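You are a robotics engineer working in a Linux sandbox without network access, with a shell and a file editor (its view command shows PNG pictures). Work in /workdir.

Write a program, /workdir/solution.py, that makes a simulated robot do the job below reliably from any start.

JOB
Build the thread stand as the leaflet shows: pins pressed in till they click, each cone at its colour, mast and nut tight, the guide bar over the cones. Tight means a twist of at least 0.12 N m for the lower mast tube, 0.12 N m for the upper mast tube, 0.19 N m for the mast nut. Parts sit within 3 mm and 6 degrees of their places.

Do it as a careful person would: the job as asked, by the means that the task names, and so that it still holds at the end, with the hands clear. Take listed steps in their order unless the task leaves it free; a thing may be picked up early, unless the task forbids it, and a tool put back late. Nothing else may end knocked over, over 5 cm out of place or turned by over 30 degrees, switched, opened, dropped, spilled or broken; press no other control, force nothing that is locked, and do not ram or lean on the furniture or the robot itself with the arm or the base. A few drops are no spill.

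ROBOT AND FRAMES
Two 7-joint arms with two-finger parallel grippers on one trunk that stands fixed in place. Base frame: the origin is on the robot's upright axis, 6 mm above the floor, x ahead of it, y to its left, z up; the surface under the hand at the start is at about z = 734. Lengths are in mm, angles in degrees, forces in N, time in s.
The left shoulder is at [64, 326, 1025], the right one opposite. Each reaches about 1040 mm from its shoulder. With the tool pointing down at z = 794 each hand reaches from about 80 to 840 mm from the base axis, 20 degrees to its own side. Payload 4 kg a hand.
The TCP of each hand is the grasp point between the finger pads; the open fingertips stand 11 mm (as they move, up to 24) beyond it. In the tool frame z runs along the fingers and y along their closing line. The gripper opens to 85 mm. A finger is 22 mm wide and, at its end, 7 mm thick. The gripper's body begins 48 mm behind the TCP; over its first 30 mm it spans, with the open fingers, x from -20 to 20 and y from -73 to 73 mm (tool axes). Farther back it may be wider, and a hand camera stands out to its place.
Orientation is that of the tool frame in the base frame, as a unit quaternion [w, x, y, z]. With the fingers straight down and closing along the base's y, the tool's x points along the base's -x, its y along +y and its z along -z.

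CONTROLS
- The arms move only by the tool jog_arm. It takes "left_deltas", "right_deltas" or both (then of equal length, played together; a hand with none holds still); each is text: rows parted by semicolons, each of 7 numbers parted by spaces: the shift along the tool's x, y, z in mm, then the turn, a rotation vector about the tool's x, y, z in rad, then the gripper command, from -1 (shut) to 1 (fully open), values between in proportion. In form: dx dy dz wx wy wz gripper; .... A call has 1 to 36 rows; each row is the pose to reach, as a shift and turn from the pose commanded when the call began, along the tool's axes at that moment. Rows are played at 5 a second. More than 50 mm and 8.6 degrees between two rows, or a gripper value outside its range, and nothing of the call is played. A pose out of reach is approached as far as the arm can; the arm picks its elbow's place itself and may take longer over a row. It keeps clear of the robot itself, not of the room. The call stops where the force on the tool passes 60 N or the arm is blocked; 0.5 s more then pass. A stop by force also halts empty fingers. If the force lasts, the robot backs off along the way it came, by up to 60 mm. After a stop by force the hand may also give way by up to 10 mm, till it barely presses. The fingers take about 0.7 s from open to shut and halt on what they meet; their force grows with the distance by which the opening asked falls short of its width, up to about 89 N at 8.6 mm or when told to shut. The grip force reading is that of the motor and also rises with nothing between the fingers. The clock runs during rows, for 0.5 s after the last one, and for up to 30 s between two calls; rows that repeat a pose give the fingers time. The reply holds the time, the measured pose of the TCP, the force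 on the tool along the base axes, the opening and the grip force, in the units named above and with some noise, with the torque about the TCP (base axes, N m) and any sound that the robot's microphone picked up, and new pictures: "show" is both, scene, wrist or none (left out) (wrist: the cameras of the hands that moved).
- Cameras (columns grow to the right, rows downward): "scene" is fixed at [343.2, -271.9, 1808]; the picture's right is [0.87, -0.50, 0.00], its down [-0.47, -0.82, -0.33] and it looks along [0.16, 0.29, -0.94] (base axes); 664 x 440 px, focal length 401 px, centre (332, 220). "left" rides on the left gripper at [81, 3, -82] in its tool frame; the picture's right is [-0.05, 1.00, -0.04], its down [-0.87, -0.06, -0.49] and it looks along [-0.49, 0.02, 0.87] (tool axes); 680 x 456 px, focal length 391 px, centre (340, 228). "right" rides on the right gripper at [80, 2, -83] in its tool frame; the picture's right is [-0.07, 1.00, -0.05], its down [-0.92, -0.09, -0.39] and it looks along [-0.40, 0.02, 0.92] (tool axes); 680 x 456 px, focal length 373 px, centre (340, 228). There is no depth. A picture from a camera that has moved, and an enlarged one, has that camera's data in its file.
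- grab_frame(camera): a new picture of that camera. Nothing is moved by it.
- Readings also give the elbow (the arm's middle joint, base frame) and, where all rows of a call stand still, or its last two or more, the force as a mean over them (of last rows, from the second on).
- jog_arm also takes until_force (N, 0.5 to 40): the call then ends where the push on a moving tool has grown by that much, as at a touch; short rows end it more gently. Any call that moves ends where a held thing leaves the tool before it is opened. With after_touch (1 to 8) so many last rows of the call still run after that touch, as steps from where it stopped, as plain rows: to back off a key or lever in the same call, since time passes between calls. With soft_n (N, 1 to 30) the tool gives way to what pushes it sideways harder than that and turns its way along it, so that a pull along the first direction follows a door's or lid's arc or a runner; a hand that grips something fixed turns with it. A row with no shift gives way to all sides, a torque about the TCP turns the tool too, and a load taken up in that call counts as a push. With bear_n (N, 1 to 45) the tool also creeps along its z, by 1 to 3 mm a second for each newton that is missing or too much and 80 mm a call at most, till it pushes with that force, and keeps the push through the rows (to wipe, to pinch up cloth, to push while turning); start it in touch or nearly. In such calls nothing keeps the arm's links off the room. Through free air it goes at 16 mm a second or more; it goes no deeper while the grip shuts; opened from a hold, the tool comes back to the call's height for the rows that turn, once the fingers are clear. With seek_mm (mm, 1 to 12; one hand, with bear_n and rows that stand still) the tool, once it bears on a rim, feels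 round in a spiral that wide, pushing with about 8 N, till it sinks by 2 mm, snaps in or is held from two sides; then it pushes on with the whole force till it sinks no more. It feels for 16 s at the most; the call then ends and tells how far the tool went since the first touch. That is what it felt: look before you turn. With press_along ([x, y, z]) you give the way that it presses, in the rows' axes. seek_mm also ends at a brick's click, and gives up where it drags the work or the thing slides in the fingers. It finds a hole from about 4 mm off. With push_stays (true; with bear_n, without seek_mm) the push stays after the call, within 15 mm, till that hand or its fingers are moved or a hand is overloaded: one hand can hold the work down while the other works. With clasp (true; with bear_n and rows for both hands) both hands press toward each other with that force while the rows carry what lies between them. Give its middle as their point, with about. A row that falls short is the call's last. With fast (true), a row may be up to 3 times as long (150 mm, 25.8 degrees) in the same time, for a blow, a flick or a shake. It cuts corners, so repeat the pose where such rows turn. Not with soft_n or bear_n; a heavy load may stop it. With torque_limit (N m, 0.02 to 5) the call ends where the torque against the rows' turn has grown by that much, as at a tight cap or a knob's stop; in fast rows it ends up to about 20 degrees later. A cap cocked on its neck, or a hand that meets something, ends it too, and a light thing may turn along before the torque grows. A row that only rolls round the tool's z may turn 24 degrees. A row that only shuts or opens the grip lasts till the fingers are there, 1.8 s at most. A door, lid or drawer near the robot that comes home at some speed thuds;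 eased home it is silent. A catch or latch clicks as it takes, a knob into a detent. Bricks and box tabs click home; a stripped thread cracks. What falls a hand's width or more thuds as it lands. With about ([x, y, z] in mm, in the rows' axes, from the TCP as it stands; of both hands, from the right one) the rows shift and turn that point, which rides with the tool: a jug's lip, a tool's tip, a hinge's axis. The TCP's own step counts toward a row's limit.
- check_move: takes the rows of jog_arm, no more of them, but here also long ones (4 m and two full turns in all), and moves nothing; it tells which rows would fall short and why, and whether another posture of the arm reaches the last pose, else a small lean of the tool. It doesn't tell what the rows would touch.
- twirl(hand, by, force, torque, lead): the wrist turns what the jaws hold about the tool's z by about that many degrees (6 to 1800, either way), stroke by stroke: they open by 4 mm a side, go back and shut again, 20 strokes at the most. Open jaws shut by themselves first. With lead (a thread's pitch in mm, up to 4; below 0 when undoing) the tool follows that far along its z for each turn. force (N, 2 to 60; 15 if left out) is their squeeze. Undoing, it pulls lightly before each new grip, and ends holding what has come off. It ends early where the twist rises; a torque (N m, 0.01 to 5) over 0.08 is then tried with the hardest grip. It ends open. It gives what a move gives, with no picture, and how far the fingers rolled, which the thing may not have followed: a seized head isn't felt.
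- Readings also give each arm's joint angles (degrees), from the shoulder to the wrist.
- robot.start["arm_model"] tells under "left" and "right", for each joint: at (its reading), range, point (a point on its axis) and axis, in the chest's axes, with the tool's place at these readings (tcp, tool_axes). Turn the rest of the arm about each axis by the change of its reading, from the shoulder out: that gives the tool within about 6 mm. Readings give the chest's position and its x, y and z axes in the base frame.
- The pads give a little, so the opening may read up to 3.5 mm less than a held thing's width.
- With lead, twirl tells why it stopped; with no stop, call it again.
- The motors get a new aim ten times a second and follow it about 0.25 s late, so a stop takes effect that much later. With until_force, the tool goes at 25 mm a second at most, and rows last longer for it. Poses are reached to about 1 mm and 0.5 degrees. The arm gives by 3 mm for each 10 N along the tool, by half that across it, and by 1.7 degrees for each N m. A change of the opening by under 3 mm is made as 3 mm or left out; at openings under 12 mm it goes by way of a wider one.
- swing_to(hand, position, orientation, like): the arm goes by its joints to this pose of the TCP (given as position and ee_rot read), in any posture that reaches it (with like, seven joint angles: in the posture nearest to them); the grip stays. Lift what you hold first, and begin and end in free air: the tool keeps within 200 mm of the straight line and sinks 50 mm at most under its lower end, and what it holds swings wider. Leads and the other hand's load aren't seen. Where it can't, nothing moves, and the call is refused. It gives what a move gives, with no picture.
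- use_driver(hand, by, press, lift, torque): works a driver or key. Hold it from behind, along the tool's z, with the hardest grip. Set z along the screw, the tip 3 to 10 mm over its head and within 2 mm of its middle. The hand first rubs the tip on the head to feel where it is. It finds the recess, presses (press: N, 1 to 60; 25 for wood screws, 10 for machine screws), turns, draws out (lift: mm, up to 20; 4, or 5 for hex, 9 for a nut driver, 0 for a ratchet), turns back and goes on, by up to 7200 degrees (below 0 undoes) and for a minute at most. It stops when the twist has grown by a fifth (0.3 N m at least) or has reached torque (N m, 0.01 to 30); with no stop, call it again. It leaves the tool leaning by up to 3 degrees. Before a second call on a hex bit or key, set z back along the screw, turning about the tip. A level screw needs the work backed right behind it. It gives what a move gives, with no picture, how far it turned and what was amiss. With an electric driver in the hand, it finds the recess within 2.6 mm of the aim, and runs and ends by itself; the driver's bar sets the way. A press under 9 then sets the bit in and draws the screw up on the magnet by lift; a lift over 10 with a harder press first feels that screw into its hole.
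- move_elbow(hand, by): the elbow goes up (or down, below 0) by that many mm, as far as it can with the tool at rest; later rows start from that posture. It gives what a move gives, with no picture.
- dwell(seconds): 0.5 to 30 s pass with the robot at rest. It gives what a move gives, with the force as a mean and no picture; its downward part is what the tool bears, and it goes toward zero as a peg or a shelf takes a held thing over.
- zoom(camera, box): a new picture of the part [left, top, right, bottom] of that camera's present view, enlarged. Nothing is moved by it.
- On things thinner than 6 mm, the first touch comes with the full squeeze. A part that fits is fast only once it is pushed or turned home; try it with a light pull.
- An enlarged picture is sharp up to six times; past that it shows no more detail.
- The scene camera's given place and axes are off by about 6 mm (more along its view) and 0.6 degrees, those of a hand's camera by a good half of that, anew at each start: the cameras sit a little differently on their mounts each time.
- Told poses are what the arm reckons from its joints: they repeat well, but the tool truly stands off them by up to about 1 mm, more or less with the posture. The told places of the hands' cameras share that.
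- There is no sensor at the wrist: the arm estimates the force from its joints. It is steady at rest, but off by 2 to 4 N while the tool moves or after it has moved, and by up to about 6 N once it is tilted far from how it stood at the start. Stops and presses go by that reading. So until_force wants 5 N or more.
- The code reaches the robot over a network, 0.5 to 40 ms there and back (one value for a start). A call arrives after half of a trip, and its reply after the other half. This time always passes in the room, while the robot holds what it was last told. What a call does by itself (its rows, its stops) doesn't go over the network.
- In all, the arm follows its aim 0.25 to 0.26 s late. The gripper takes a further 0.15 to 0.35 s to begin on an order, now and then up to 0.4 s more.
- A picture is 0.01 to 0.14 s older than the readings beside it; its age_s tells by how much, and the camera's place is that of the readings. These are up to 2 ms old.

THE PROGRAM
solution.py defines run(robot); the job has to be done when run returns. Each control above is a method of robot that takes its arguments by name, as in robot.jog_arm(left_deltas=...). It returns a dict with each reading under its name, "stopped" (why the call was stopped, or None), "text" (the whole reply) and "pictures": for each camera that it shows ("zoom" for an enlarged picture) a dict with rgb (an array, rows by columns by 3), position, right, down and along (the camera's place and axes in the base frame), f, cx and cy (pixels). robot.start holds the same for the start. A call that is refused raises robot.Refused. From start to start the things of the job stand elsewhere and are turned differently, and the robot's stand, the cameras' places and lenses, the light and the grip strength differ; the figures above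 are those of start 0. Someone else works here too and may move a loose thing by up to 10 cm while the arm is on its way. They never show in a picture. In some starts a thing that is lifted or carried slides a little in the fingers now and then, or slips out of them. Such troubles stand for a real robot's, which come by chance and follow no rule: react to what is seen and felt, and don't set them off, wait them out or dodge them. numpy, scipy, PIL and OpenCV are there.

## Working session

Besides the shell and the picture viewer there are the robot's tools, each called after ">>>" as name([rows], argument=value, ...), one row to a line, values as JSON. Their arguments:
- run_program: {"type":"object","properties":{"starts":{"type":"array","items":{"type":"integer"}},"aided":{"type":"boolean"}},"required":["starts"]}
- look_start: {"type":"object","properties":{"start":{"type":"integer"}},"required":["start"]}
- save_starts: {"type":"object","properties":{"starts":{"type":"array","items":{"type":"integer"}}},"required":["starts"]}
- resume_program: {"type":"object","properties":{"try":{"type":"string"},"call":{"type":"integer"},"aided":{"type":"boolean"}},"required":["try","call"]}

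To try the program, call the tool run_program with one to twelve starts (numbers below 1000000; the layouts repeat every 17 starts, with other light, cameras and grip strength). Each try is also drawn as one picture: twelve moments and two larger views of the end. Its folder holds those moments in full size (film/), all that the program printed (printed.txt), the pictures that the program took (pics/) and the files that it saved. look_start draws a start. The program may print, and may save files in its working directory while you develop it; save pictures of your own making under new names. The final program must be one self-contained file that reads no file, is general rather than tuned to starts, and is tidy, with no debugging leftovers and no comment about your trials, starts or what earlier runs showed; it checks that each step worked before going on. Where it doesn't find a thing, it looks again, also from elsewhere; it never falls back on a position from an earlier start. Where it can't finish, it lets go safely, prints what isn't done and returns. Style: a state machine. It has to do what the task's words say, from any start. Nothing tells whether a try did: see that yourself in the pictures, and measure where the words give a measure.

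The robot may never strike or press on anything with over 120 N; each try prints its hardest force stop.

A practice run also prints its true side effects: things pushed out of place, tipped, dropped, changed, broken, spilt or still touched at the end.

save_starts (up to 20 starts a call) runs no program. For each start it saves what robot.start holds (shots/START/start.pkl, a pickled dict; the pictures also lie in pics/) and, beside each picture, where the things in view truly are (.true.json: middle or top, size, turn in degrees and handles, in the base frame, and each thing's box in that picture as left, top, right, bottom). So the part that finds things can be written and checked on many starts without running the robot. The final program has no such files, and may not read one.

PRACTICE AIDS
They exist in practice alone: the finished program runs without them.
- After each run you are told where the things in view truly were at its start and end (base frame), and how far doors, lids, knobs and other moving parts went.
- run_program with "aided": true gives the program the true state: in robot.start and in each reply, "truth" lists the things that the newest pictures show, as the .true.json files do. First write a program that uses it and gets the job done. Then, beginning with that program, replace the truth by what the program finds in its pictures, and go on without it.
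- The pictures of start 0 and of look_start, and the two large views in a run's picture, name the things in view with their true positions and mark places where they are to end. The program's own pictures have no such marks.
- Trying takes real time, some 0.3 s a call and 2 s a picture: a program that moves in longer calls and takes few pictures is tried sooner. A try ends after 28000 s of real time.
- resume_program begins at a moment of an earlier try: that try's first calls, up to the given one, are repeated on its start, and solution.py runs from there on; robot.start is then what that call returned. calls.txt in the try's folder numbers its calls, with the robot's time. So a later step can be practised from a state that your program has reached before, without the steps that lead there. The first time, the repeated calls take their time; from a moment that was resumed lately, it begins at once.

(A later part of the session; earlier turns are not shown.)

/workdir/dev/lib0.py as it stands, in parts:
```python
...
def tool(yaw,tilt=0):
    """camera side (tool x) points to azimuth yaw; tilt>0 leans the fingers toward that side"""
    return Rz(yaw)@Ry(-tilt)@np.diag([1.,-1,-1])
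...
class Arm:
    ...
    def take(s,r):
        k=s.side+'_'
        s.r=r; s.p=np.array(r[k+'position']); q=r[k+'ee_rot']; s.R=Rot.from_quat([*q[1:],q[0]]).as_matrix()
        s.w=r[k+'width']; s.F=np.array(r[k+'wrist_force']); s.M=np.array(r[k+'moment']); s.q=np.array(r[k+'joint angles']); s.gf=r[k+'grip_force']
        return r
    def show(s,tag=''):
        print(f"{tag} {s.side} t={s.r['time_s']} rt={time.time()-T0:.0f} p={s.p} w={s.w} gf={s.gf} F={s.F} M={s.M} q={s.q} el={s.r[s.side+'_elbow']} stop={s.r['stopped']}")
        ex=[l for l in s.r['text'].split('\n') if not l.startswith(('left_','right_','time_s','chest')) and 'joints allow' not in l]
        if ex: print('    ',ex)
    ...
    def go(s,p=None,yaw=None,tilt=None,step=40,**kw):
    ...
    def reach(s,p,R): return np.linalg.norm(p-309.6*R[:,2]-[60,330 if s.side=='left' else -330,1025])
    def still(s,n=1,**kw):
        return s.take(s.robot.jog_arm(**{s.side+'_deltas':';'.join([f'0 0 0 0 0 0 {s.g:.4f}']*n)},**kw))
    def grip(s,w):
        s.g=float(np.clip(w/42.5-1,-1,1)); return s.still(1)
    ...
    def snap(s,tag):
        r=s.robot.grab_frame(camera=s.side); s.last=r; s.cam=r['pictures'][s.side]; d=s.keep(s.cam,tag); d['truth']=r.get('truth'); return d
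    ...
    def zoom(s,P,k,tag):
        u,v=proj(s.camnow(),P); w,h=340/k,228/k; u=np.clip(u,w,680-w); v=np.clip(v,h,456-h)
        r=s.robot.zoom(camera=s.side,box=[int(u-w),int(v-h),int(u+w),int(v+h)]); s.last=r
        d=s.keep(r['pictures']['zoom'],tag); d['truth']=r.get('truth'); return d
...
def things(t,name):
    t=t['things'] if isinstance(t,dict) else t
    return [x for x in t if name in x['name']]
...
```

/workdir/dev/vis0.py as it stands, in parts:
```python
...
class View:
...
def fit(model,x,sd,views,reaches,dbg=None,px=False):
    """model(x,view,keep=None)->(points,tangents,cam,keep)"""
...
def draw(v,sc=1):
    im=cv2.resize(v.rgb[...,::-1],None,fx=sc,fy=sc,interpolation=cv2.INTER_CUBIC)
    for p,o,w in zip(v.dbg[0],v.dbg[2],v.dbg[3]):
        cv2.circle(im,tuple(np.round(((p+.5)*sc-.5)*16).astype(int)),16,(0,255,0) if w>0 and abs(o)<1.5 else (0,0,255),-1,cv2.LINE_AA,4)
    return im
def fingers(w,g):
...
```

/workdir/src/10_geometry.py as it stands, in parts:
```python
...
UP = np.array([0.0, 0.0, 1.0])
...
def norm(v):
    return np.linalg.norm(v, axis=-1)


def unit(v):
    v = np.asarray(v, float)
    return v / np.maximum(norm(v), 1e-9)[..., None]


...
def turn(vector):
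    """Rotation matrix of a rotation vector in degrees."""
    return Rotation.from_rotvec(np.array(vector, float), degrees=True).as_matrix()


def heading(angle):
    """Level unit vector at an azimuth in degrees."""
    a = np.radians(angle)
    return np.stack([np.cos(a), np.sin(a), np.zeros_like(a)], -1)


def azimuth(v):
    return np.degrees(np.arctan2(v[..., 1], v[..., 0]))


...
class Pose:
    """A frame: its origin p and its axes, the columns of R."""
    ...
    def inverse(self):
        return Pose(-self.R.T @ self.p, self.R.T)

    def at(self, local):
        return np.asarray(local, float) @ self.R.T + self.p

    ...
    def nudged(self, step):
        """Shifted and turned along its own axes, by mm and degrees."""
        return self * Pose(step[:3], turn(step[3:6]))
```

```bash
cd /workdir && cat > dev/shape.py <<'E'
exec(open('/workdir/dev/vis0.py').read())
L=pickle.load(open(glob.glob('/workdir/runs/008*/log.pkl')[0],'rb'))
CAL={'left':[-0.61,1.33,2.62,-0.24,0.22,-0.18],'right':[2.47,-0.81,-10.03,0.12,0.24,-0.24]}
V=[View(d) for d in L]
for v in V: v.cam=v.told.nudged(CAL[v.d['side']])
for side in CAL:
    vs=[v for v in V if v.d['tag']=='cal' and v.d['side']==side]
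    ms=[Pose(v.d['p'],v.d['R']).inverse()*v.cam for v in vs]
    mount=Pose(np.mean([m.p for m in ms],0),Rotation.from_matrix([m.R for m in ms]).mean().as_matrix())
    def model(x,v,k):
        P,T=fingers(x[0],[x[1],11,x[2],x[3]]); P=P+[x[4],x[5],0]; P=P@turn([0,0,x[6]]).T
        return P,T,mount,None
    best=max((fit(model,[w,z,7,1,0,0,0],[3,3,1,.01,2,2,.5],vs,[8,4,2,1,1],px=True) for w in(83,85) for z in(8,11)),key=lambda r:r[1])
    print(side,best)
S=1.025
def outline(prof,C,keep):
    prof=np.array(prof,float); r,z=prof.T; dr,dz=np.diff(r),np.diff(z); ln=np.hypot(dr,dz); nr,nz=dz/ln,-dr/ln
    rho=np.hypot(*C[:2]); a0=np.arctan2(C[1],C[0]); P=[];T=[];ok=[]
    for i in range(len(ln)):
        c=(r[i]-nz[i]*(C[2]-z[i])/(nr[i] if abs(nr[i])>1e-6 else 1e-6))/rho
        for s in(1,-1):
            a=a0+s*np.arccos(np.clip(c,-1,1)); e=np.array([np.cos(a),np.sin(a),0])
            for u in np.linspace(.1,.9,8): P.append(e*(r[i]+u*dr[i])+UP*(z[i]+u*dz[i]));T.append((e*dr[i]+UP*dz[i])/ln[i]);ok.append(abs(c)<1 and nr[i]>0)
        if i:
            for a in np.linspace(0,2*np.pi,36,endpoint=False):
                e=np.array([np.cos(a),np.sin(a),0]); p=e*r[i]+UP*z[i]; P.append(p);T.append(np.cross(UP,e))
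                ok.append(max((e*nr[j]+UP*nz[j])@(C-p) for j in(i-1,i))>0)
    P,T=np.array(P),np.array(T)
    if keep is None:
        Q=P[:,None]+unit(C-P)[:,None]*np.arange(.7,120,.7)[:,None]
        m=np.zeros((1500,400),np.uint8); cv2.fillPoly(m,[np.round(prof*10+[0,50]).astype(np.int32)],1); m=cv2.erode(m,np.ones((3,3)))
        hid=m[np.clip(Q[...,2]*10+50.5,0,1499).astype(int),np.clip(norm(Q[...,:2])*10+.5,0,399).astype(int)].any(1)
        keep=np.array(ok)&~hid
    return P[keep],T[keep],keep
def shape(name,idx,p0,g0,prof,sd=None,reach=(2,1.5,1,.7,.5,.3,.3)):
    def model(x,v,k):
        P,T,k=outline(prof(x[3:]),(v.cam.p-x[:3])/S,k); return P*S+x[:3],T,v.cam,k
    vs=[V[i] for i in idx]
    x,sc,rms=fit(model,[*p0,*g0],[3,3,1]+[0]*len(g0),vs,reach[:2])
    x,sc,rms=fit(model,x,[3,3,1]+(sd or [1.5]*len(g0)),vs,reach)
    print(name,x[:3],'%.2f %.2f'%(sc,rms),[tuple(float(round(a,1)) for a in q) for q in prof(x[3:])]); return [draw(v) for v in vs[:3]]
ims=[]
ims+=shape('pin',[8,9,10,11],[573,356,749],[3.4,12,7.2,15,4,71,2.1,76.3],lambda g:[(0,0),(g[0],0),(g[0],g[1]),(g[2],g[1]),(g[2],g[3]),(g[4],g[3]),(g[4],g[5]),(g[6],g[7]),(0,g[7])])
ims+=shape('holder',[12,13,14],[514,250,749],[18.3,4,12.5,20,8.5,31,4.5],lambda g:[(g[6],0),(g[0],0),(g[0],g[1]),(g[2],g[1]),(g[2],g[3]),(g[4],g[5]),(g[6],g[5]),(g[6],1)])
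ims+=shape('lower',[26,27,28,29,30],[522,-220,749],[9,4,11,15,6.2,96,4,104.5,3,106.5],lambda g:[(0,0),(g[0],0),(g[0],g[1]),(g[2],g[1]),(g[2],g[3]),(g[4],g[3]),(g[4],g[5]),(g[6],g[5]),(g[6],g[7]),(g[8],g[9]),(0,g[9])])
ims+=shape('upper',[31,32,33,34],[611,-191,749],[9,4,11,15,6.2,96,4,121,3,123],lambda g:[(0,0),(g[0],0),(g[0],g[1]),(g[2],g[1]),(g[2],g[3]),(g[4],g[3]),(g[4],g[5]),(g[6],g[5]),(g[6],g[7]),(g[8],g[9]),(0,g[9])])
ims+=shape('cone',[35,29,26],[440,-257,749],[21,4,25,10,18.5,75,11,78,10,85,7],lambda g:[(0,0),(g[0],0),(g[0],g[1]),(g[2],g[3]),(g[4],g[5]),(g[6],g[7]),(g[8],g[9]),(g[10],g[9]),(g[10],40),(0,40)])
ims+=shape('nut',[35,30,29],[482,-233,749],[10,3,14,14,4.2],lambda g:[(g[4],0),(g[0],0),(g[0],g[1]),(g[2],g[1]),(g[2],g[3]),(g[4],g[3]),(g[4],1)],reach=(8,4,2,1.5,1,.7,.5,.3))
def tri(obs):
    A=0;b=0
    for i,uv in obs:
        v=V[i]; d=unit(v.cam.R@np.r_[(np.array(uv)-v.c)/v.f,1]); M=np.eye(3)-np.outer(d,d); A=A+M; b=b+M@v.cam.p
    return np.linalg.solve(A,b)
print('nut top',tri([(35,(629,181)),(30,(208,393)),(29,(142,27))]))
o=np.vstack([np.hstack(ims[i:i+6]) for i in range(0,18,6)])
o=np.vstack([np.hstack([ims[j] for j in r]) for r in([0,1,4],[5,7,8],[10,12,13],[15,16,17])])
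cv2.imwrite('/workdir/v/a.png',cv2.resize(o,None,fx=.8,fy=.8,interpolation=cv2.INTER_AREA))
E
time python3 dev/shape.py
```

```text
left (array([88.51, 13.85,  7.42,  1.  , -3.36, -0.11, -0.49]), np.float64(0.9553571428571429), np.float64(0.211096477105541))
right (array([88.19, 15.01,  7.27,  1.  , -3.46, -0.13, -0.25]), np.float64(0.8954081632653061), np.float64(0.22259716317751013))
pin [572.62 356.08 750.04] 0.74 0.52 [(0.0, 0.0), (3.7, 0.0), (3.7, 12.4), (7.2, 12.4), (7.2, 12.4), (3.8, 12.4), (3.8, 70.8), (1.9, 75.6), (0.0, 75.6)]
holder [513.64 249.69 749.3 ] 0.77 0.68 [(4.3, 0.0), (18.4, 0.0), (18.4, 3.7), (12.9, 3.7), (12.9, 19.3), (8.7, 30.4), (4.3, 30.4), (4.3, 1.0)]
lower [ 521.63 -219.98  749.32] 0.63 0.69 [(0.0, 0.0), (8.2, 0.0), (8.2, 4.2), (10.5, 4.2), (10.5, 15.2), (6.3, 15.2), (6.3, 95.9), (3.8, 95.9), (3.8, 104.1), (3.0, 106.1), (0.0, 106.1)]
upper [ 610.65 -190.49  749.5 ] 0.62 0.75 [(0.0, 0.0), (8.4, 0.0), (8.4, 4.0), (10.4, 4.0), (10.4, 15.2), (6.3, 15.2), (6.3, 95.7), (3.8, 95.7), (3.8, 120.8), (2.9, 122.3), (0.0, 122.3)]
cone [ 440.19 -256.91  748.85] 0.63 0.58 [(0.0, 0.0), (21.1, 0.0), (21.1, 4.8), (25.9, 8.5), (17.9, 75.9), (11.5, 77.6), (10.4, 85.6), (7.6, 85.6), (7.6, 40.0), (0.0, 40.0)]
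nut [ 479.22 -231.81  749.  ] 0.07 0.53 [(4.8, 0.0), (10.2, 0.0), (10.2, 3.3), (13.6, 3.3), (13.6, 13.7), (4.8, 13.7), (4.8, 1.0)]
nut top [ 470.01 -187.51  763.28]
real	0m22.613s
user	0m22.118s
sys	0m0.270s
```

```bash
cd /workdir && python3 - <<'E'
s=open('dev/shape.py').read()
s=s[:s.index("for side in CAL")]+s[s.index("S=1.025"):s.index("ims=[]")]
open('dev/shape1.py','w').write(s)
E
cat > dev/shape2.py <<'E'
exec(open('/workdir/dev/shape1.py').read())
ims=[]
ims+=shape('nut',[35,30,29],[470,-187.5,749],[9,3,14,14,4.2],lambda g:[(g[4],0),(g[0],0),(g[0],g[1]),(g[2],g[1]),(g[2],g[3]),(g[4],g[3]),(g[4],1)])[:1]
ims+=shape('pin',[8,9,10,11],[572.6,356,749],[3.7,12,7.2,15.5,3.8,71.5,1.9,76.3],lambda g:[(0,0),(g[0],0),(g[0],g[1]),(g[2],g[1]),(g[2],g[3]),(g[4],g[3]),(g[4],g[5]),(g[6],g[7]),(0,g[7])],reach=(.7,.5,.3,.3))[:1]
ims+=shape('pin',[9,8,10,11],[572.6,356,749.3],[3.7,10.5,7.2,13.2,3.8,71.5,1.9,76.3],lambda g:[(0,0),(g[0],0),(g[0],g[1]),(g[2],g[1]),(g[2],g[3]),(g[4],g[3]),(g[4],g[5]),(g[6],g[7]),(0,g[7])],reach=(.7,.5,.3,.3))[:1]
def circ(c,r,n=16):
    e=heading(np.arange(n)*360/n); return c+r*e,np.cross(UP,e)
def seg(a,b,n=10):
    a,b=np.array(a,float),np.array(b,float); return a+np.linspace(.08,.92,n)[:,None]*(b-a),np.tile(unit(b-a),(n,1))
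def rigid(name,idx,p0,yaw,g0,f,reach):
    def model(x,v,k):
        P,T=map(np.concatenate,zip(*f(x[6:]))); po=Pose(p0,turn(UP*yaw)).nudged(x); return po.at(P*S),T@po.R.T,v.cam,k
    vs=[V[i] for i in idx]
    x,sc,rms=fit(model,[0]*6+g0,[3,3,2,3,1,1]+[0]*len(g0),vs,reach[:3])
    x,sc,rms=fit(model,x,[3,3,2,3,1,1]+[1.5]*len(g0),vs,reach)
    print(name,Pose(p0,turn(UP*yaw)).nudged(x).p,x[3:6],x[6:],sc,rms); return [draw(v) for v in vs]
def base(g):
    a,b,p,y,r,ly,lw,lh,sy,sz,sr=g
    o=[seg([-a,s*b,0],[a,s*b,0]) for s in(1,-1)]+[seg([s*a,-b,0],[s*a,b,0]) for s in(1,-1)]
    for k in(-1.5,-.5,.5,1.5):
        o+=[circ([k*p,y,0],r)]+[seg([k*p-lw,ly+s*lh,0],[k*p+lw,ly+s*lh,0],4) for s in(1,-1)]+[seg([k*p+s*lw,ly-lh,0],[k*p+s*lw,ly+lh,0],3) for s in(1,-1)]
    return o+[circ([0,sy,sz],sr)]
ims+=rigid('base',range(8),[603,19,757],60,[131,50,64,-18,3.8,-40,10,4,31,10.5,3],base,(4,3,2,2,1,1,.5))[1:2]
rigid('base',range(19,26),[603,19,757],60,[131,50,64,-18,3.8,-40,10,4,31,10.5,3],base,(4,3,2,2,1,1,.5))
def bar(g):
    a,b,p,y,z,r,sw,hr,br=g
    o=[seg([-a,y-b,z],[a,y-b,z],20)]+[seg([s*8,y+b,z],[s*a,y+b,z]) for s in(1,-1)]+[seg([s*a,y-b,z],[s*a,y+b,z],5) for s in(1,-1)]
    o+=[seg([s*sw,y+b,z],[s*sw,-12,z],8) for s in(1,-1)]
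    for k in(-1.5,-.5,.5,1.5): o+=[circ([k*p,y,z],r)]
    return o+[circ([0,0,0],hr,30),circ([0,0,0],br)]
def tri(obs):
    A=0;b=0
    for i,uv in obs:
        v=V[i]; d=unit(v.cam.R@np.r_[(np.array(uv)-v.c)/v.f,1]); M=np.eye(3)-np.outer(d,d); A=A+M; b=b+M@v.cam.p
    return np.linalg.solve(A,b)
h=tri([(8,(412,247)),(11,(141,299)),(16,(402,230)),(17,(328,286))]); print(h, tri([(15,(274,174)),(16,(279,131)),(17,(266,140))]))
ims+=rigid('bar',[15,17,16,8,10,11,18],h,80,[108.7,7.2,64,-53,-8,2.7,6.2,10.4,4.3],bar,(4,3,2,2,1,1,.5,.3))[:2]
o=np.vstack([np.hstack(ims[i:i+3]) for i in(0,3)])
cv2.imwrite('/workdir/v/a.png',o)
E
time python3 dev/shape2.py
```

```text
nut [ 469.76 -187.73  749.42] 0.61 0.52 [(4.2, 0.0), (8.9, 0.0), (8.9, 4.3), (13.1, 4.3), (13.1, 13.6), (4.2, 13.6), (4.2, 1.0)]
pin [572.58 356.13 749.93] 0.73 0.55 [(0.0, 0.0), (3.7, 0.0), (3.7, 12.5), (7.2, 12.5), (7.2, 13.0), (3.8, 13.0), (3.8, 71.3), (1.9, 75.7), (0.0, 75.7)]
pin [572.62 356.09 750.13] 0.74 0.57 [(0.0, 0.0), (3.7, 0.0), (3.7, 9.4), (7.2, 9.4), (7.2, 12.3), (3.8, 12.3), (3.8, 71.2), (1.9, 75.6), (0.0, 75.6)]
base [602.6   18.98 757.83] [-0.15  0.1   0.72] [130.87  50.33  64.   -17.52   3.87 -43.14  10.64   3.39  34.88   9.88   2.44] 0.9914772727272727 0.2202307089684295
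base [602.79  19.08 757.78] [-0.19  0.08  0.64] [130.67  50.31  63.86 -17.44   3.69 -43.    10.5    3.23  34.81   9.86   2.45] 0.984577922077922 0.22246702693559933
[590.99 310.28 765.76] [643.3  297.59 750.4 ]
bar [590.84 310.32 766.19] [2.22 0.08 0.83] [108.13   7.52  64.05 -52.21  -5.81   2.54   6.83  10.72   4.18] 0.5170454545454546 0.48615124869101417
real	0m9.301s
user	0m8.608s
sys	0m0.291s
```

View /workdir/v/a.png

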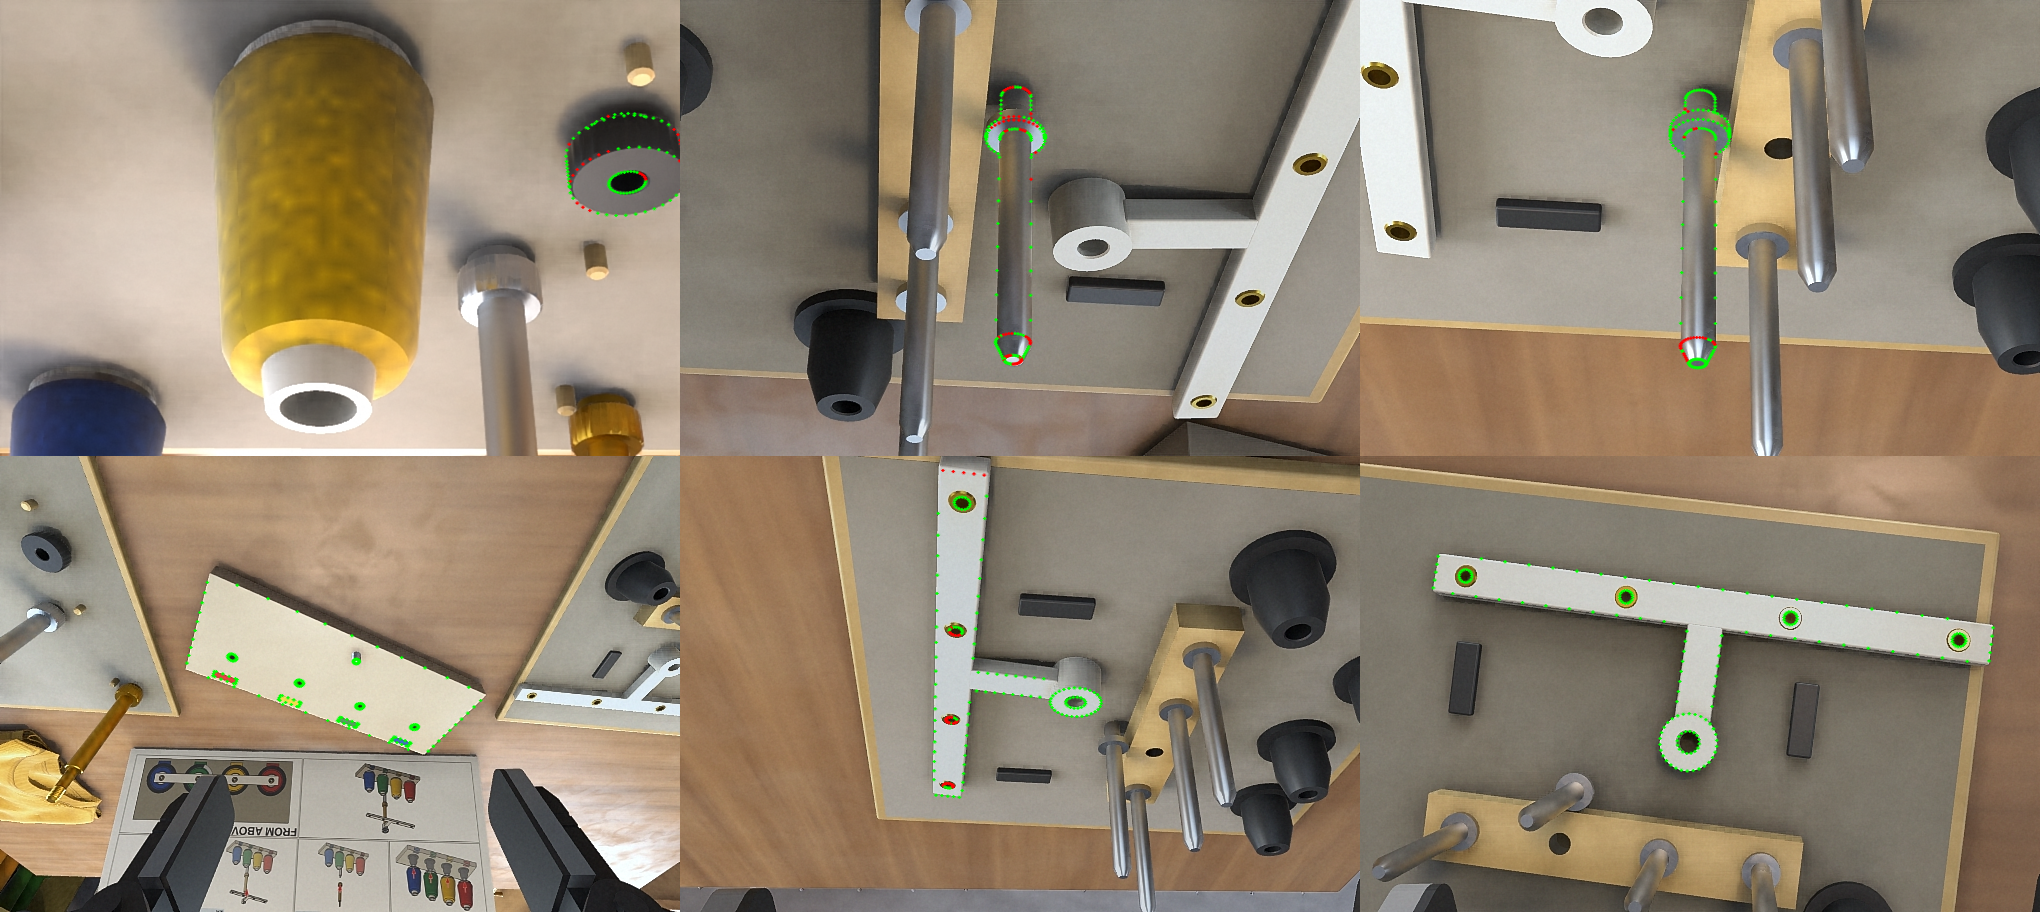

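```bash
cd /workdir
python3 - <<'E'
v=open('/workdir/dev/vis0.py').read().split('\n',1)[1]
open('/workdir/dev/lib1.py','w').write(open('/workdir/dev/lib0.py').read()+open('/workdir/src/10_geometry.py').read()+v+'''
CAL={'left':[-0.61,1.33,2.62,-0.24,0.22,-0.18],'right':[2.47,-0.81,-10.03,0.12,0.24,-0.24]}
S=1.025
def circ(c,r,n=16):
    e=heading(np.arange(n)*360/n); return c+r*e,np.cross(UP,e)
def seg(a,b,n=10):
    a,b=np.array(a,float),np.array(b,float); return a+np.linspace(.08,.92,n)[:,None]*(b-a),np.tile(unit(b-a),(n,1))
def basem():
    a,b,p,y,r,ly,lw,lh=130.8,50.3,64,-17.5,3.8,-43.1,10.55,3.3
    o=[seg([-a,s*b,0],[a,s*b,0]) for s in(1,-1)]+[seg([s*a,-b,0],[s*a,b,0]) for s in(1,-1)]
    for k in(-1.5,-.5,.5,1.5):
        o+=[circ([k*p,y,0],r)]+[seg([k*p-lw,ly+s*lh,0],[k*p+lw,ly+s*lh,0],4) for s in(1,-1)]+[seg([k*p+s*lw,ly-lh,0],[k*p+s*lw,ly+lh,0],3) for s in(1,-1)]
    return list(map(np.concatenate,zip(*o)))
def findbase(a):
    d=a.snap('base'); t=things(d['truth'],'base')[0]; v=View(d); v.cam=v.told.nudged(CAL[a.side]); P,T=basem()
    p0=Pose([*t['centre'][:2],757.8],turn(UP*t['yaw']))
    x,sc,rms=fit(lambda x,v,k:(p0.nudged(x).at(P*S),T@p0.nudged(x).R.T,v.cam,k),[0]*6,[3,3,0,0,0,1],[v],(3,2,1,1,.5))
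    b=p0.nudged(x); print('base',b.p,azimuth(b.R[:,0]),sc,rms,'truth',t['centre'],t['yaw']); return b
def tr(a,name,tag=''):
    d=a.snap(tag or name); print('   truth',tag,[(x['name'],x['centre'],x['yaw'],x['tilt'],x['foot_top_z']) for n in name.split('|') for x in things(d['truth'],n) if np.linalg.norm(np.array(x['centre'])[:2]-a.p[:2])<(130 if n in('base','bar') else 30)])
def exact(a,p,yaw=None,tilt=None,**kw):
    a.go(p,yaw,tilt,**kw); a.still(2); e=a.p-p
    if np.linalg.norm(e)>.2: a.go(p); a.still(2)
    print('   err',e,a.p-p)
''')
E
cat > dev/e3.py <<'E'
def main(robot):
    L=Arm(robot,'left'); R=Arm(robot,'right')
    R.go([420,-400,1030],yaw=180)
    b=Pose([602.7,19,757.8],turn(UP*60.7)); st=b.at([0,34.85*S,0])
    L.grip(30); L.go(st+[0,0,80]); exact(L,st+[0,0,26],step=15); L.grip(0); L.still(2); L.show('stud'); tr(L,'base')
    L.go(L.p+[-70,0,0],step=10); L.show('drag'); tr(L,'base')
    L.go(yaw=L.yaw+15);L.go(yaw=L.yaw+15); L.show('turn'); tr(L,'base')
    L.grip(30); L.go(L.p+[0,0,130]); b=findbase(L)
    for k,(pin,tilt) in enumerate([(np.array([572.6,356.1,749.3]),0),(np.array([541,284,751.3]),-25)]):
        off=np.array([0,0,68.]) if tilt==0 else np.array([0,0,58.])-10*tool(-180,tilt)[:,2]
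        L.grip(24); L.go(pin+off+[0,0,80],yaw=-180,tilt=tilt); exact(L,pin+off,step=15); tr(L,'pin','open'); L.grip(0); L.still(2); L.show('pin'); tr(L,'pin','shut')
        L.go(L.p+[0,0,100],step=20); tr(L,'pin','lifted')
        h=b.at(np.array([96-64*k,-17.5,0])*S)
        L.go(h+off+[0,0,90]); exact(L,h+off+[0,0,3],step=15); L.show('over'); L.zoom(h,3,'over')
        L.go(L.p-[0,0,18],step=2,until_force=8); L.show('touch'); print(L.p-off-h)
        for f in(20,32,45):
            L.still(6,bear_n=f,press_along=list(L.R.T@-UP)); L.show(f'bear{f}'); print(L.p-off-h); tr(L,'pin|base')
        L.still(3); L.show('after'); print(L.p-off-h)
        L.grip(24); L.show('open'); print(L.p-off-h); L.go(L.p+[0,0,100],step=20); tr(L,'pin|base')
    L.go([420,380,1030],tilt=0)
    tube=np.array([521.6,-220,749.3]); off=np.array([0,0,92.])
    R.grip(30); R.go(tube+off+[0,0,80]); exact(R,tube+off,step=15); R.grip(0); R.still(2); R.show('tube'); R.go(R.p+[0,0,130]); tr(R,'lower')
    st=b.at([0,34.85*S,0]); R.go(st+off+[0,0,120],yaw=90); exact(R,st+off+[0,0,14],step=15); R.zoom(st,3,'over')
    R.go(R.p-[0,0,16],step=2,until_force=6); R.show('touch'); print(R.p-off-st); tr(R,'lower')
    for i in range(3):
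        R.take(robot.twirl(hand='right',by=1800,force=30,torque=0.16,lead=1.25)); R.show('twirl'); print(R.p-off-st); tr(R,'lower|base')
        R=Arm.__new__(Arm); R.robot=robot; R.side='right'; R.take(robot.dwell(seconds=.5))
E
cat dev/lib1.py dev/e3.py > solution.py
```

```text
(no output)
```

>>> run_program(starts=[15], aided=true)

```text
start 15: the program ran to its end; ended at 205 s after 104 calls; force stops 0; side effects: the hand isn't clear of stand lower; picture: runs/009_start15/film.png
truly, at the start (base frame, mm): thread stand base middle [603.0, 19.0, 754.0], turned 60.0 degrees; cone holder middle [483.0, 441.0, 765.0], turned 150.0 degrees; red thread cone middle [451.0, -374.0, 793.0], turned -27.0 degrees; cone holder middle [480.0, 375.0, 765.0], turned -12.0 degrees; yellow thread cone middle [440.0, -257.0, 793.0], turned -94.0 degrees; cone holder middle [514.0, 250.0, 765.0], turned -154.0 degrees; green thread cone middle [595.0, -481.0, 784.0], turned -33.0 degrees; cone holder middle [456.0, 321.0, 765.0], turned -139.0 degrees; blue thread cone middle [586.0, -359.0, 793.0], turned 59.0 degrees; thread guide bar middle [616.0, 306.0, 756.0], turned 80.0 degrees; spool pin middle [559.0, 402.0, 790.0], turned -9.0 degrees; spool pin middle [573.0, 356.0, 788.0], turned -23.0 degrees; spool pin middle [547.0, 323.0, 790.0], turned 80.0 degrees; spool pin middle [541.0, 284.0, 790.0], turned -9.0 degrees; lower mast tube middle [522.0, -220.0, 804.0], turned 52.0 degrees; upper mast tube middle [611.0, -191.0, 812.0], turned 137.0 degrees
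truly, at the end (base frame, mm): thread stand base middle [541.0, 24.0, 754.0], turned 68.0 degrees; cone holder middle [483.0, 441.0, 765.0], turned 150.0 degrees; red thread cone middle [451.0, -374.0, 793.0], turned -27.0 degrees; cone holder middle [480.0, 375.0, 765.0], turned -12.0 degrees; yellow thread cone middle [440.0, -257.0, 793.0], turned -94.0 degrees; cone holder middle [514.0, 250.0, 765.0], turned -154.0 degrees; green thread cone middle [595.0, -481.0, 784.0], turned -33.0 degrees; cone holder middle [456.0, 321.0, 765.0], turned -139.0 degrees; blue thread cone middle [586.0, -359.0, 793.0], turned 59.0 degrees; thread guide bar middle [616.0, 306.0, 756.0], turned 81.0 degrees; spool pin middle [559.0, 402.0, 790.0], turned -9.0 degrees; spool pin middle [595.0, 108.0, 786.0], turned -23.0 degrees; spool pin middle [547.0, 323.0, 790.0], turned 80.0 degrees; spool pin middle [570.0, 48.0, 786.0], turned -10.0 degrees; lower mast tube middle [508.0, 38.0, 813.0], turned 105.0 degrees; upper mast tube middle [611.0, -191.0, 812.0], turned 137.0 degrees
.4 0.3 0.4] [-0.4 -0.2  0.5]
tube right t=93.8 rt=156 p=[ 520.8 -219.9  840.8] w=12.9 gf=71.8 F=[1.8 0.7 1.2] M=[-0.14  0.54 -0.21] q=[-12.6  43.6 -42.2  96.6  35.   53.8 136.8] el=[338.1, -400.1, 1333.0] stop=None
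   truth  [('lower mast tube', [522.0, -220.0, 935.0], 52.0, 0, [880.0, 989.0])]
   err [-0.24 -1.43  0.4 ] [ 0.06  0.07 -0.5 ]
touch right t=105.5 rt=177 p=[508.3  38.7 852.8] w=12.9 gf=71.3 F=[-0.1 -1.   1.6] M=[ 0.22  0.13 -0.14] q=[ 28.6  48.7 -21.4  71.7  18.   62.9  38.5] el=[339.1, -184.1, 1303.9] stop=stopped in row 9 (right hand): the force on the tool changed by as much as was asked; the commanded pose now lies on the row's line, as far along as the tool got
     ["stopped in row 9 (right hand): the force on the tool changed by as much as was asked; the commanded pose now lies on the row's line, as far along as the tool got"]
[0.16 1.07 3.  ]
   truth  [('lower mast tube', [508.0, 38.0, 816.0], -38.0, 0, [761.0, 871.0])]
twirl right t=178.0 rt=298 p=[508.4  38.  850.2] w=19.4 gf=0.1 F=[ 2.  -0.6  0.1] M=[ 0.1   0.43 -0.24] q=[  49.5   47.5   19.7   72.9  -15.9   62.5 -104.6] el=[267.0, -97.0, 1307.0] stop=the twist at the wrist rose to the torque asked for
     ['fingers rolled: 922.0', 'strokes: 7', 'stopped: the twist at the wrist rose to the torque asked for']
[0.26 0.37 0.4 ]
   truth  [('lower mast tube', [508.0, 38.0, 813.0], 104.0, 0, [758.0, 867.0]), ('thread stand base', [541.0, 24.0, 754.0], 68.0, 0, [740.0, 768.0])]
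twirl right t=191.2 rt=318 p=[508.4  37.9 850.2] w=19.8 gf=0.0 F=[ 0.7 -2.3  1.1] M=[ 0.3   0.33 -0.18] q=[  50.3   47.6   21.4   73.1  -17.4   62.6 -110.5] el=[264.0, -92.8, 1307.2] stop=the twist at the wrist rose to the torque asked for
     ['fingers rolled: 2.0', 'strokes: 2', 'stopped: the twist at the wrist rose to the torque asked for']
[0.26 0.27 0.4 ]
   truth  [('lower mast tube', [508.0, 38.0, 813.0], 104.0, 0, [758.0, 867.0]), ('thread stand base', [541.0, 24.0, 754.0], 68.0, 0, [740.0, 768.0])]
twirl right t=204.1 rt=339 p=[508.3  37.2 850.6] w=19.8 gf=0.1 F=[ 1.2 -0.5  1.1] M=[ 0.1  0.3 -0.2] q=[  50.9   47.7   22.7   73.2  -18.6   62.8 -115.3] el=[262.0, -91.2, 1306.0] stop=the twist at the wrist rose to the torque asked for
     ['fingers rolled: 2.0', 'strokes: 2', 'stopped: the twist at the wrist rose to the torque asked for']
[ 0.16 -0.43  0.8 ]
   truth  [('lower mast tube', [508.0, 38.0, 813.0], 105.0, 0, [758.0, 867.0]), ('thread stand base', [541.0, 24.0, 754.0], 68.0, 0, [740.0, 768.0])]
```

```bash
cd /workdir; sed -e 's/ el=\[[^]]*\]//' $(ls -d runs/*|tail -1)/printed.txt | cut -c1-330
```

```text
   err [ 0.25  0.42 -1.  ] [-0.65 -0.28 -0.1 ]
stud left t=13.1 rt=14 p=[570.9  36.7 783.7] w=7.6 gf=71.4 F=[-0.1  2.   1. ] M=[ 0.1   0.21 -0.12] q=[  9.7  61.  -43.4  72.1  42.5  63.  123. ] stop=None
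   truth  [('thread stand base', [603.0, 19.0, 754.0], 60.0, 0, [740.0, 768.0])]
drag left t=15.3 rt=19 p=[507.1  38.4 783.1] w=7.6 gf=71.4 F=[9.1 2.5 0.7] M=[-0.03 -0.16  0.08] q=[ 10.   55.2 -42.7  86.7  43.5  55.  113.8] stop=None
   truth  [('thread stand base', [543.0, 24.0, 754.0], 67.0, 0, [740.0, 768.0])]
turn left t=17.5 rt=24 p=[505.   36.2 783.3] w=7.6 gf=71.7 F=[ 7.3  0.1 -0.8] M=[ 0.24 -0.06 -0.25] q=[ 13.   53.2 -36.4  86.4  36.3  52.5  89.7] stop=None
   truth  [('thread stand base', [541.0, 24.0, 754.0], 68.0, 0, [740.0, 768.0])]
base [541.25  24.23 757.8 ] 67.96747234521624 0.94375 0.20446298749718658 truth [541.0, 24.0, 754.0] 68.0
   err [0.2 0.2 0.3] [0.3 0.2 0.3]
   truth open [('spool pin', [573.0, 356.0, 788.0], -23.0, 0, [749.0, 827.0])]
pin left t=30.4 rt=43 p=[572.9 356.3 817.6] w=8.0 gf=71.6 F=[ 0.8  0.1 -0.8] M=[0.06 0.16 0.  ] q=[-28.6  51.4 -45.8  88.9  41.3  58.  150.4] stop=None
   truth shut [('spool pin', [573.0, 356.0, 788.0], -23.0, 0, [749.0, 827.0])]
   truth lifted [('spool pin', [572.0, 356.0, 888.0], -24.0, 0, [849.0, 928.0])]
   err [0.31 0.58 0.8 ] [ 0.31  0.68 -0.4 ]
over left t=38.6 rt=59 p=[595.1 109.4 828.4] w=8.0 gf=71.4 F=[-0.1 -1.  -0.1] M=[ 0.21 -0.08 -0.11] q=[  1.4  56.2 -44.3  73.1  39.5  65.9 131.6] stop=None
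touch left t=40.7 rt=63 p=[594.8 108.6 821.4] w=8.0 gf=71.6 F=[ 0.4 -0.7 -2.6] M=[ 0.12 -0.06  0.23] q=[  1.5  56.7 -44.   73.5  39.8  65.1 131.3] stop=stopped in row 7 (left hand): the force on the tool changed by as much as was asked; the commanded pose now lies on the row's line, as far along as the tool got
     ["stopped in row 7 (left hand): the force on the tool changed by as much as was asked; the commanded pose now lies on the row's line, as far along as the tool got"]
[ 0.01 -0.12 -4.4 ]
bear20 left t=42.4 rt=66 p=[594.8 108.3 819.7] w=8.0 gf=71.7 F=[-5.4  2.7 19.7] M=[0.27 0.26 0.03] q=[  1.8  56.9 -43.8  73.2  39.9  65.1 131.3] stop=None
[ 0.01 -0.42 -6.1 ]
   truth  [('spool pin', [595.0, 108.0, 790.0], -23.0, 0, [751.0, 830.0]), ('thread stand base', [541.0, 24.0, 754.0], 68.0, 0, [740.0, 768.0])]
bear32 left t=44.1 rt=71 p=[595.3 108.3 815.4] w=8.0 gf=71.6 F=[-10.2   6.2  32.2] M=[0.23 0.38 0.22] q=[  1.8  57.4 -43.6  73.3  40.   64.7 131.2] stop=None
     ['heard: snap']
[  0.51  -0.42 -10.4 ]
   truth  [('spool pin', [596.0, 108.0, 786.0], -23.0, 0, [747.0, 825.0]), ('thread stand base', [541.0, 24.0, 754.0], 68.0, 0, [740.0, 768.0])]
bear45 left t=45.8 rt=76 p=[595.3 108.3 815.4] w=8.0 gf=71.6 F=[-13.2   7.1  44.8] M=[0.3  0.48 0.2 ] q=[  1.8  57.3 -43.6  73.4  40.1  64.5 131.2] stop=None
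[  0.51  -0.42 -10.4 ]
   truth  [('spool pin', [596.0, 108.0, 786.0], -23.0, 0, [747.0, 825.0]), ('thread stand base', [541.0, 24.0, 754.0], 68.0, 0, [740.0, 768.0])]
after left t=47.0 rt=79 p=[595.3 108.3 815.4] w=8.0 gf=71.5 F=[-13.2   7.   44.6] M=[0.32 0.48 0.2 ] q=[  1.8  57.3 -43.5  73.5  40.1  64.5 131.2] stop=None
[  0.51  -0.42 -10.4 ]
open left t=48.9 rt=83 p=[595.5 108.4 815.4] w=23.9 gf=0.0 F=[-0.5  0.   0.2] M=[ 0.09 -0.03 -0.05] q=[  1.7  57.2 -43.6  73.5  39.9  64.5 131.2] stop=None
[  0.71  -0.32 -10.4 ]
   truth  [('spool pin', [596.0, 108.0, 786.0], -23.0, 0, [747.0, 826.0]), ('thread stand base', [541.0, 24.0, 754.0], 68.0, 0, [740.0, 768.0])]
   err [0.23 1.1  0.64] [0.13 0.1  0.24]
   truth open [('spool pin', [541.0, 284.0, 790.0], -9.0, 0, [751.0, 829.0])]
pin left t=61.6 rt=99 p=[536.  283.4 818.7] w=7.6 gf=72.2 F=[ 2.  -0.5  0.3] M=[0.15 0.13 0.08] q=[ -4.7  32.5 -16.  123.9  93.3  11.2  82.2] stop=None
   truth shut [('spool pin', [541.0, 284.0, 790.0], -9.0, 0, [751.0, 829.0])]
   truth lifted [('spool pin', [541.0, 284.0, 890.0], -9.0, 0, [851.0, 930.0])]
   err [-0.46 -0.51 -0.56] [0.34 0.79 0.44]
over left t=69.3 rt=116 p=[566.3  48.7 828.3] w=7.6 gf=71.9 F=[ 0.3 -0.4  0.2] M=[ 0.16 -0.09  0.01] q=[ 18.3  43.7 -29.1  99.4  65.5  38.3  90.1] stop=None
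touch left t=71.3 rt=120 p=[565.7  48.1 823.5] w=7.6 gf=71.1 F=[ 0.1 -0.2  3.3] M=[0.2  0.18 0.11] q=[ 18.5  43.8 -28.4 100.3  66.9  36.8  88.8] stop=stopped in row 7 (left hand): the force on the tool changed by as much as was asked; the commanded pose now lies on the row's line, as far along as the tool got
     ["stopped in row 7 (left hand): the force on the tool changed by as much as was asked; the commanded pose now lies on the row's line, as far along as the tool got"]
[-0.26  0.19 -1.36]
bear20 left t=73.0 rt=124 p=[565.6  48.  819.3] w=7.6 gf=71.9 F=[-5.8  3.1 20.4] M=[0.4  0.31 0.1 ] q=[ 19.1  44.3 -27.9 100.3  67.6  36.6  88. ] stop=None
[-0.36  0.09 -5.56]
   truth  [('spool pin', [570.0, 48.0, 791.0], -10.0, 0, [752.0, 830.0]), ('thread stand base', [541.0, 24.0, 754.0], 68.0, 0, [740.0, 768.0])]
bear32 left t=74.8 rt=128 p=[565.6  47.9 814.1] w=7.6 gf=71.7 F=[-8.7  4.5 28.1] M=[0.46 0.35 0.04] q=[ 19.5  44.7 -27.1 100.6  68.5  35.9  87. ] stop=None
     ['heard: snap']
[ -0.36  -0.01 -10.76]
   truth  [('spool pin', [571.0, 48.0, 786.0], -10.0, 0, [747.0, 825.0]), ('thread stand base', [541.0, 24.0, 754.0], 68.0, 0, [740.0, 768.0])]
bear45 left t=76.5 rt=133 p=[565.6  47.8 814.1] w=7.6 gf=71.1 F=[-12.8   8.   44.5] M=[0.54 0.57 0.08] q=[ 19.7  44.6 -26.9 100.6  68.7  35.7  86.5] stop=None
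[ -0.36  -0.11 -10.76]
   truth  [('spool pin', [571.0, 48.0, 786.0], -10.0, 0, [747.0, 825.0]), ('thread stand base', [541.0, 24.0, 754.0], 68.0, 0, [740.0, 768.0])]
after left t=77.6 rt=135 p=[565.6  47.8 814.1] w=7.6 gf=71.6 F=[-13.2   7.7  44.3] M=[0.58 0.52 0.13] q=[ 19.7  44.6 -26.8 100.7  68.9  35.7  86.3] stop=None
[ -0.36  -0.11 -10.76]
open left t=79.5 rt=139 p=[565.5  48.  814. ] w=23.9 gf=0.1 F=[ 0.2 -0.6  0.4] M=[ 0.19 -0.01  0.1 ] q=[ 19.8  44.4 -26.7 100.9  68.9  35.6  86.1] stop=None
[ -0.46   0.09 -10.86]
   truth  [('spool pin', [570.0, 48.0, 786.0], -10.0, 0, [747.0, 825.0]), ('thread stand base', [541.0, 24.0, 754.0], 68.0, 0, [740.0, 768.0])]
   err [0.4 0.3 0.4] [-0.4 -0.2  0.5]
tube right t=93.8 rt=156 p=[ 520.8 -219.9  840.8] w=12.9 gf=71.8 F=[1.8 0.7 1.2] M=[-0.14  0.54 -0.21] q=[-12.6  43.6 -42.2  96.6  35.   53.8 136.8] stop=None
   truth  [('lower mast tube', [522.0, -220.0, 935.0], 52.0, 0, [880.0, 989.0])]
   err [-0.24 -1.43  0.4 ] [ 0.06  0.07 -0.5 ]
touch right t=105.5 rt=177 p=[508.3  38.7 852.8] w=12.9 gf=71.3 F=[-0.1 -1.   1.6] M=[ 0.22  0.13 -0.14] q=[ 28.6  48.7 -21.4  71.7  18.   62.9  38.5] stop=stopped in row 9 (right hand): the force on the tool changed by as much as was asked; the commanded pose now lies on the row's line, as far along as the tool got
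     ["stopped in row 9 (right hand): the force on the tool changed by as much as was asked; the commanded pose now lies on the row's line, as far along as the tool got"]
[0.16 1.07 3.  ]
   truth  [('lower mast tube', [508.0, 38.0, 816.0], -38.0, 0, [761.0, 871.0])]
twirl right t=178.0 rt=298 p=[508.4  38.  850.2] w=19.4 gf=0.1 F=[ 2.  -0.6  0.1] M=[ 0.1   0.43 -0.24] q=[  49.5   47.5   19.7   72.9  -15.9   62.5 -104.6] stop=the twist at the wrist rose to the torque asked for
     ['fingers rolled: 922.0', 'strokes: 7', 'stopped: the twist at the wrist rose to the torque asked for']
[0.26 0.37 0.4 ]
   truth  [('lower mast tube', [508.0, 38.0, 813.0], 104.0, 0, [758.0, 867.0]), ('thread stand base', [541.0, 24.0, 754.0], 68.0, 0, [740.0, 768.0])]
twirl right t=191.2 rt=318 p=[508.4  37.9 850.2] w=19.8 gf=0.0 F=[ 0.7 -2.3  1.1] M=[ 0.3   0.33 -0.18] q=[  50.3   47.6   21.4   73.1  -17.4   62.6 -110.5] stop=the twist at the wrist rose to the torque asked for
     ['fingers rolled: 2.0', 'strokes: 2', 'stopped: the twist at the wrist rose to the torque asked for']
[0.26 0.27 0.4 ]
   truth  [('lower mast tube', [508.0, 38.0, 813.0], 104.0, 0, [758.0, 867.0]), ('thread stand base', [541.0, 24.0, 754.0], 68.0, 0, [740.0, 768.0])]
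twirl right t=204.1 rt=339 p=[508.3  37.2 850.6] w=19.8 gf=0.1 F=[ 1.2 -0.5  1.1] M=[ 0.1  0.3 -0.2] q=[  50.9   47.7   22.7   73.2  -18.6   62.8 -115.3] stop=the twist at the wrist rose to the torque asked for
     ['fingers rolled: 2.0', 'strokes: 2', 'stopped: the twist at the wrist rose to the torque asked for']
[ 0.16 -0.43  0.8 ]
   truth  [('lower mast tube', [508.0, 38.0, 813.0], 105.0, 0, [758.0, 867.0]), ('thread stand base', [541.0, 24.0, 754.0], 68.0, 0, [740.0, 768.0])]
```

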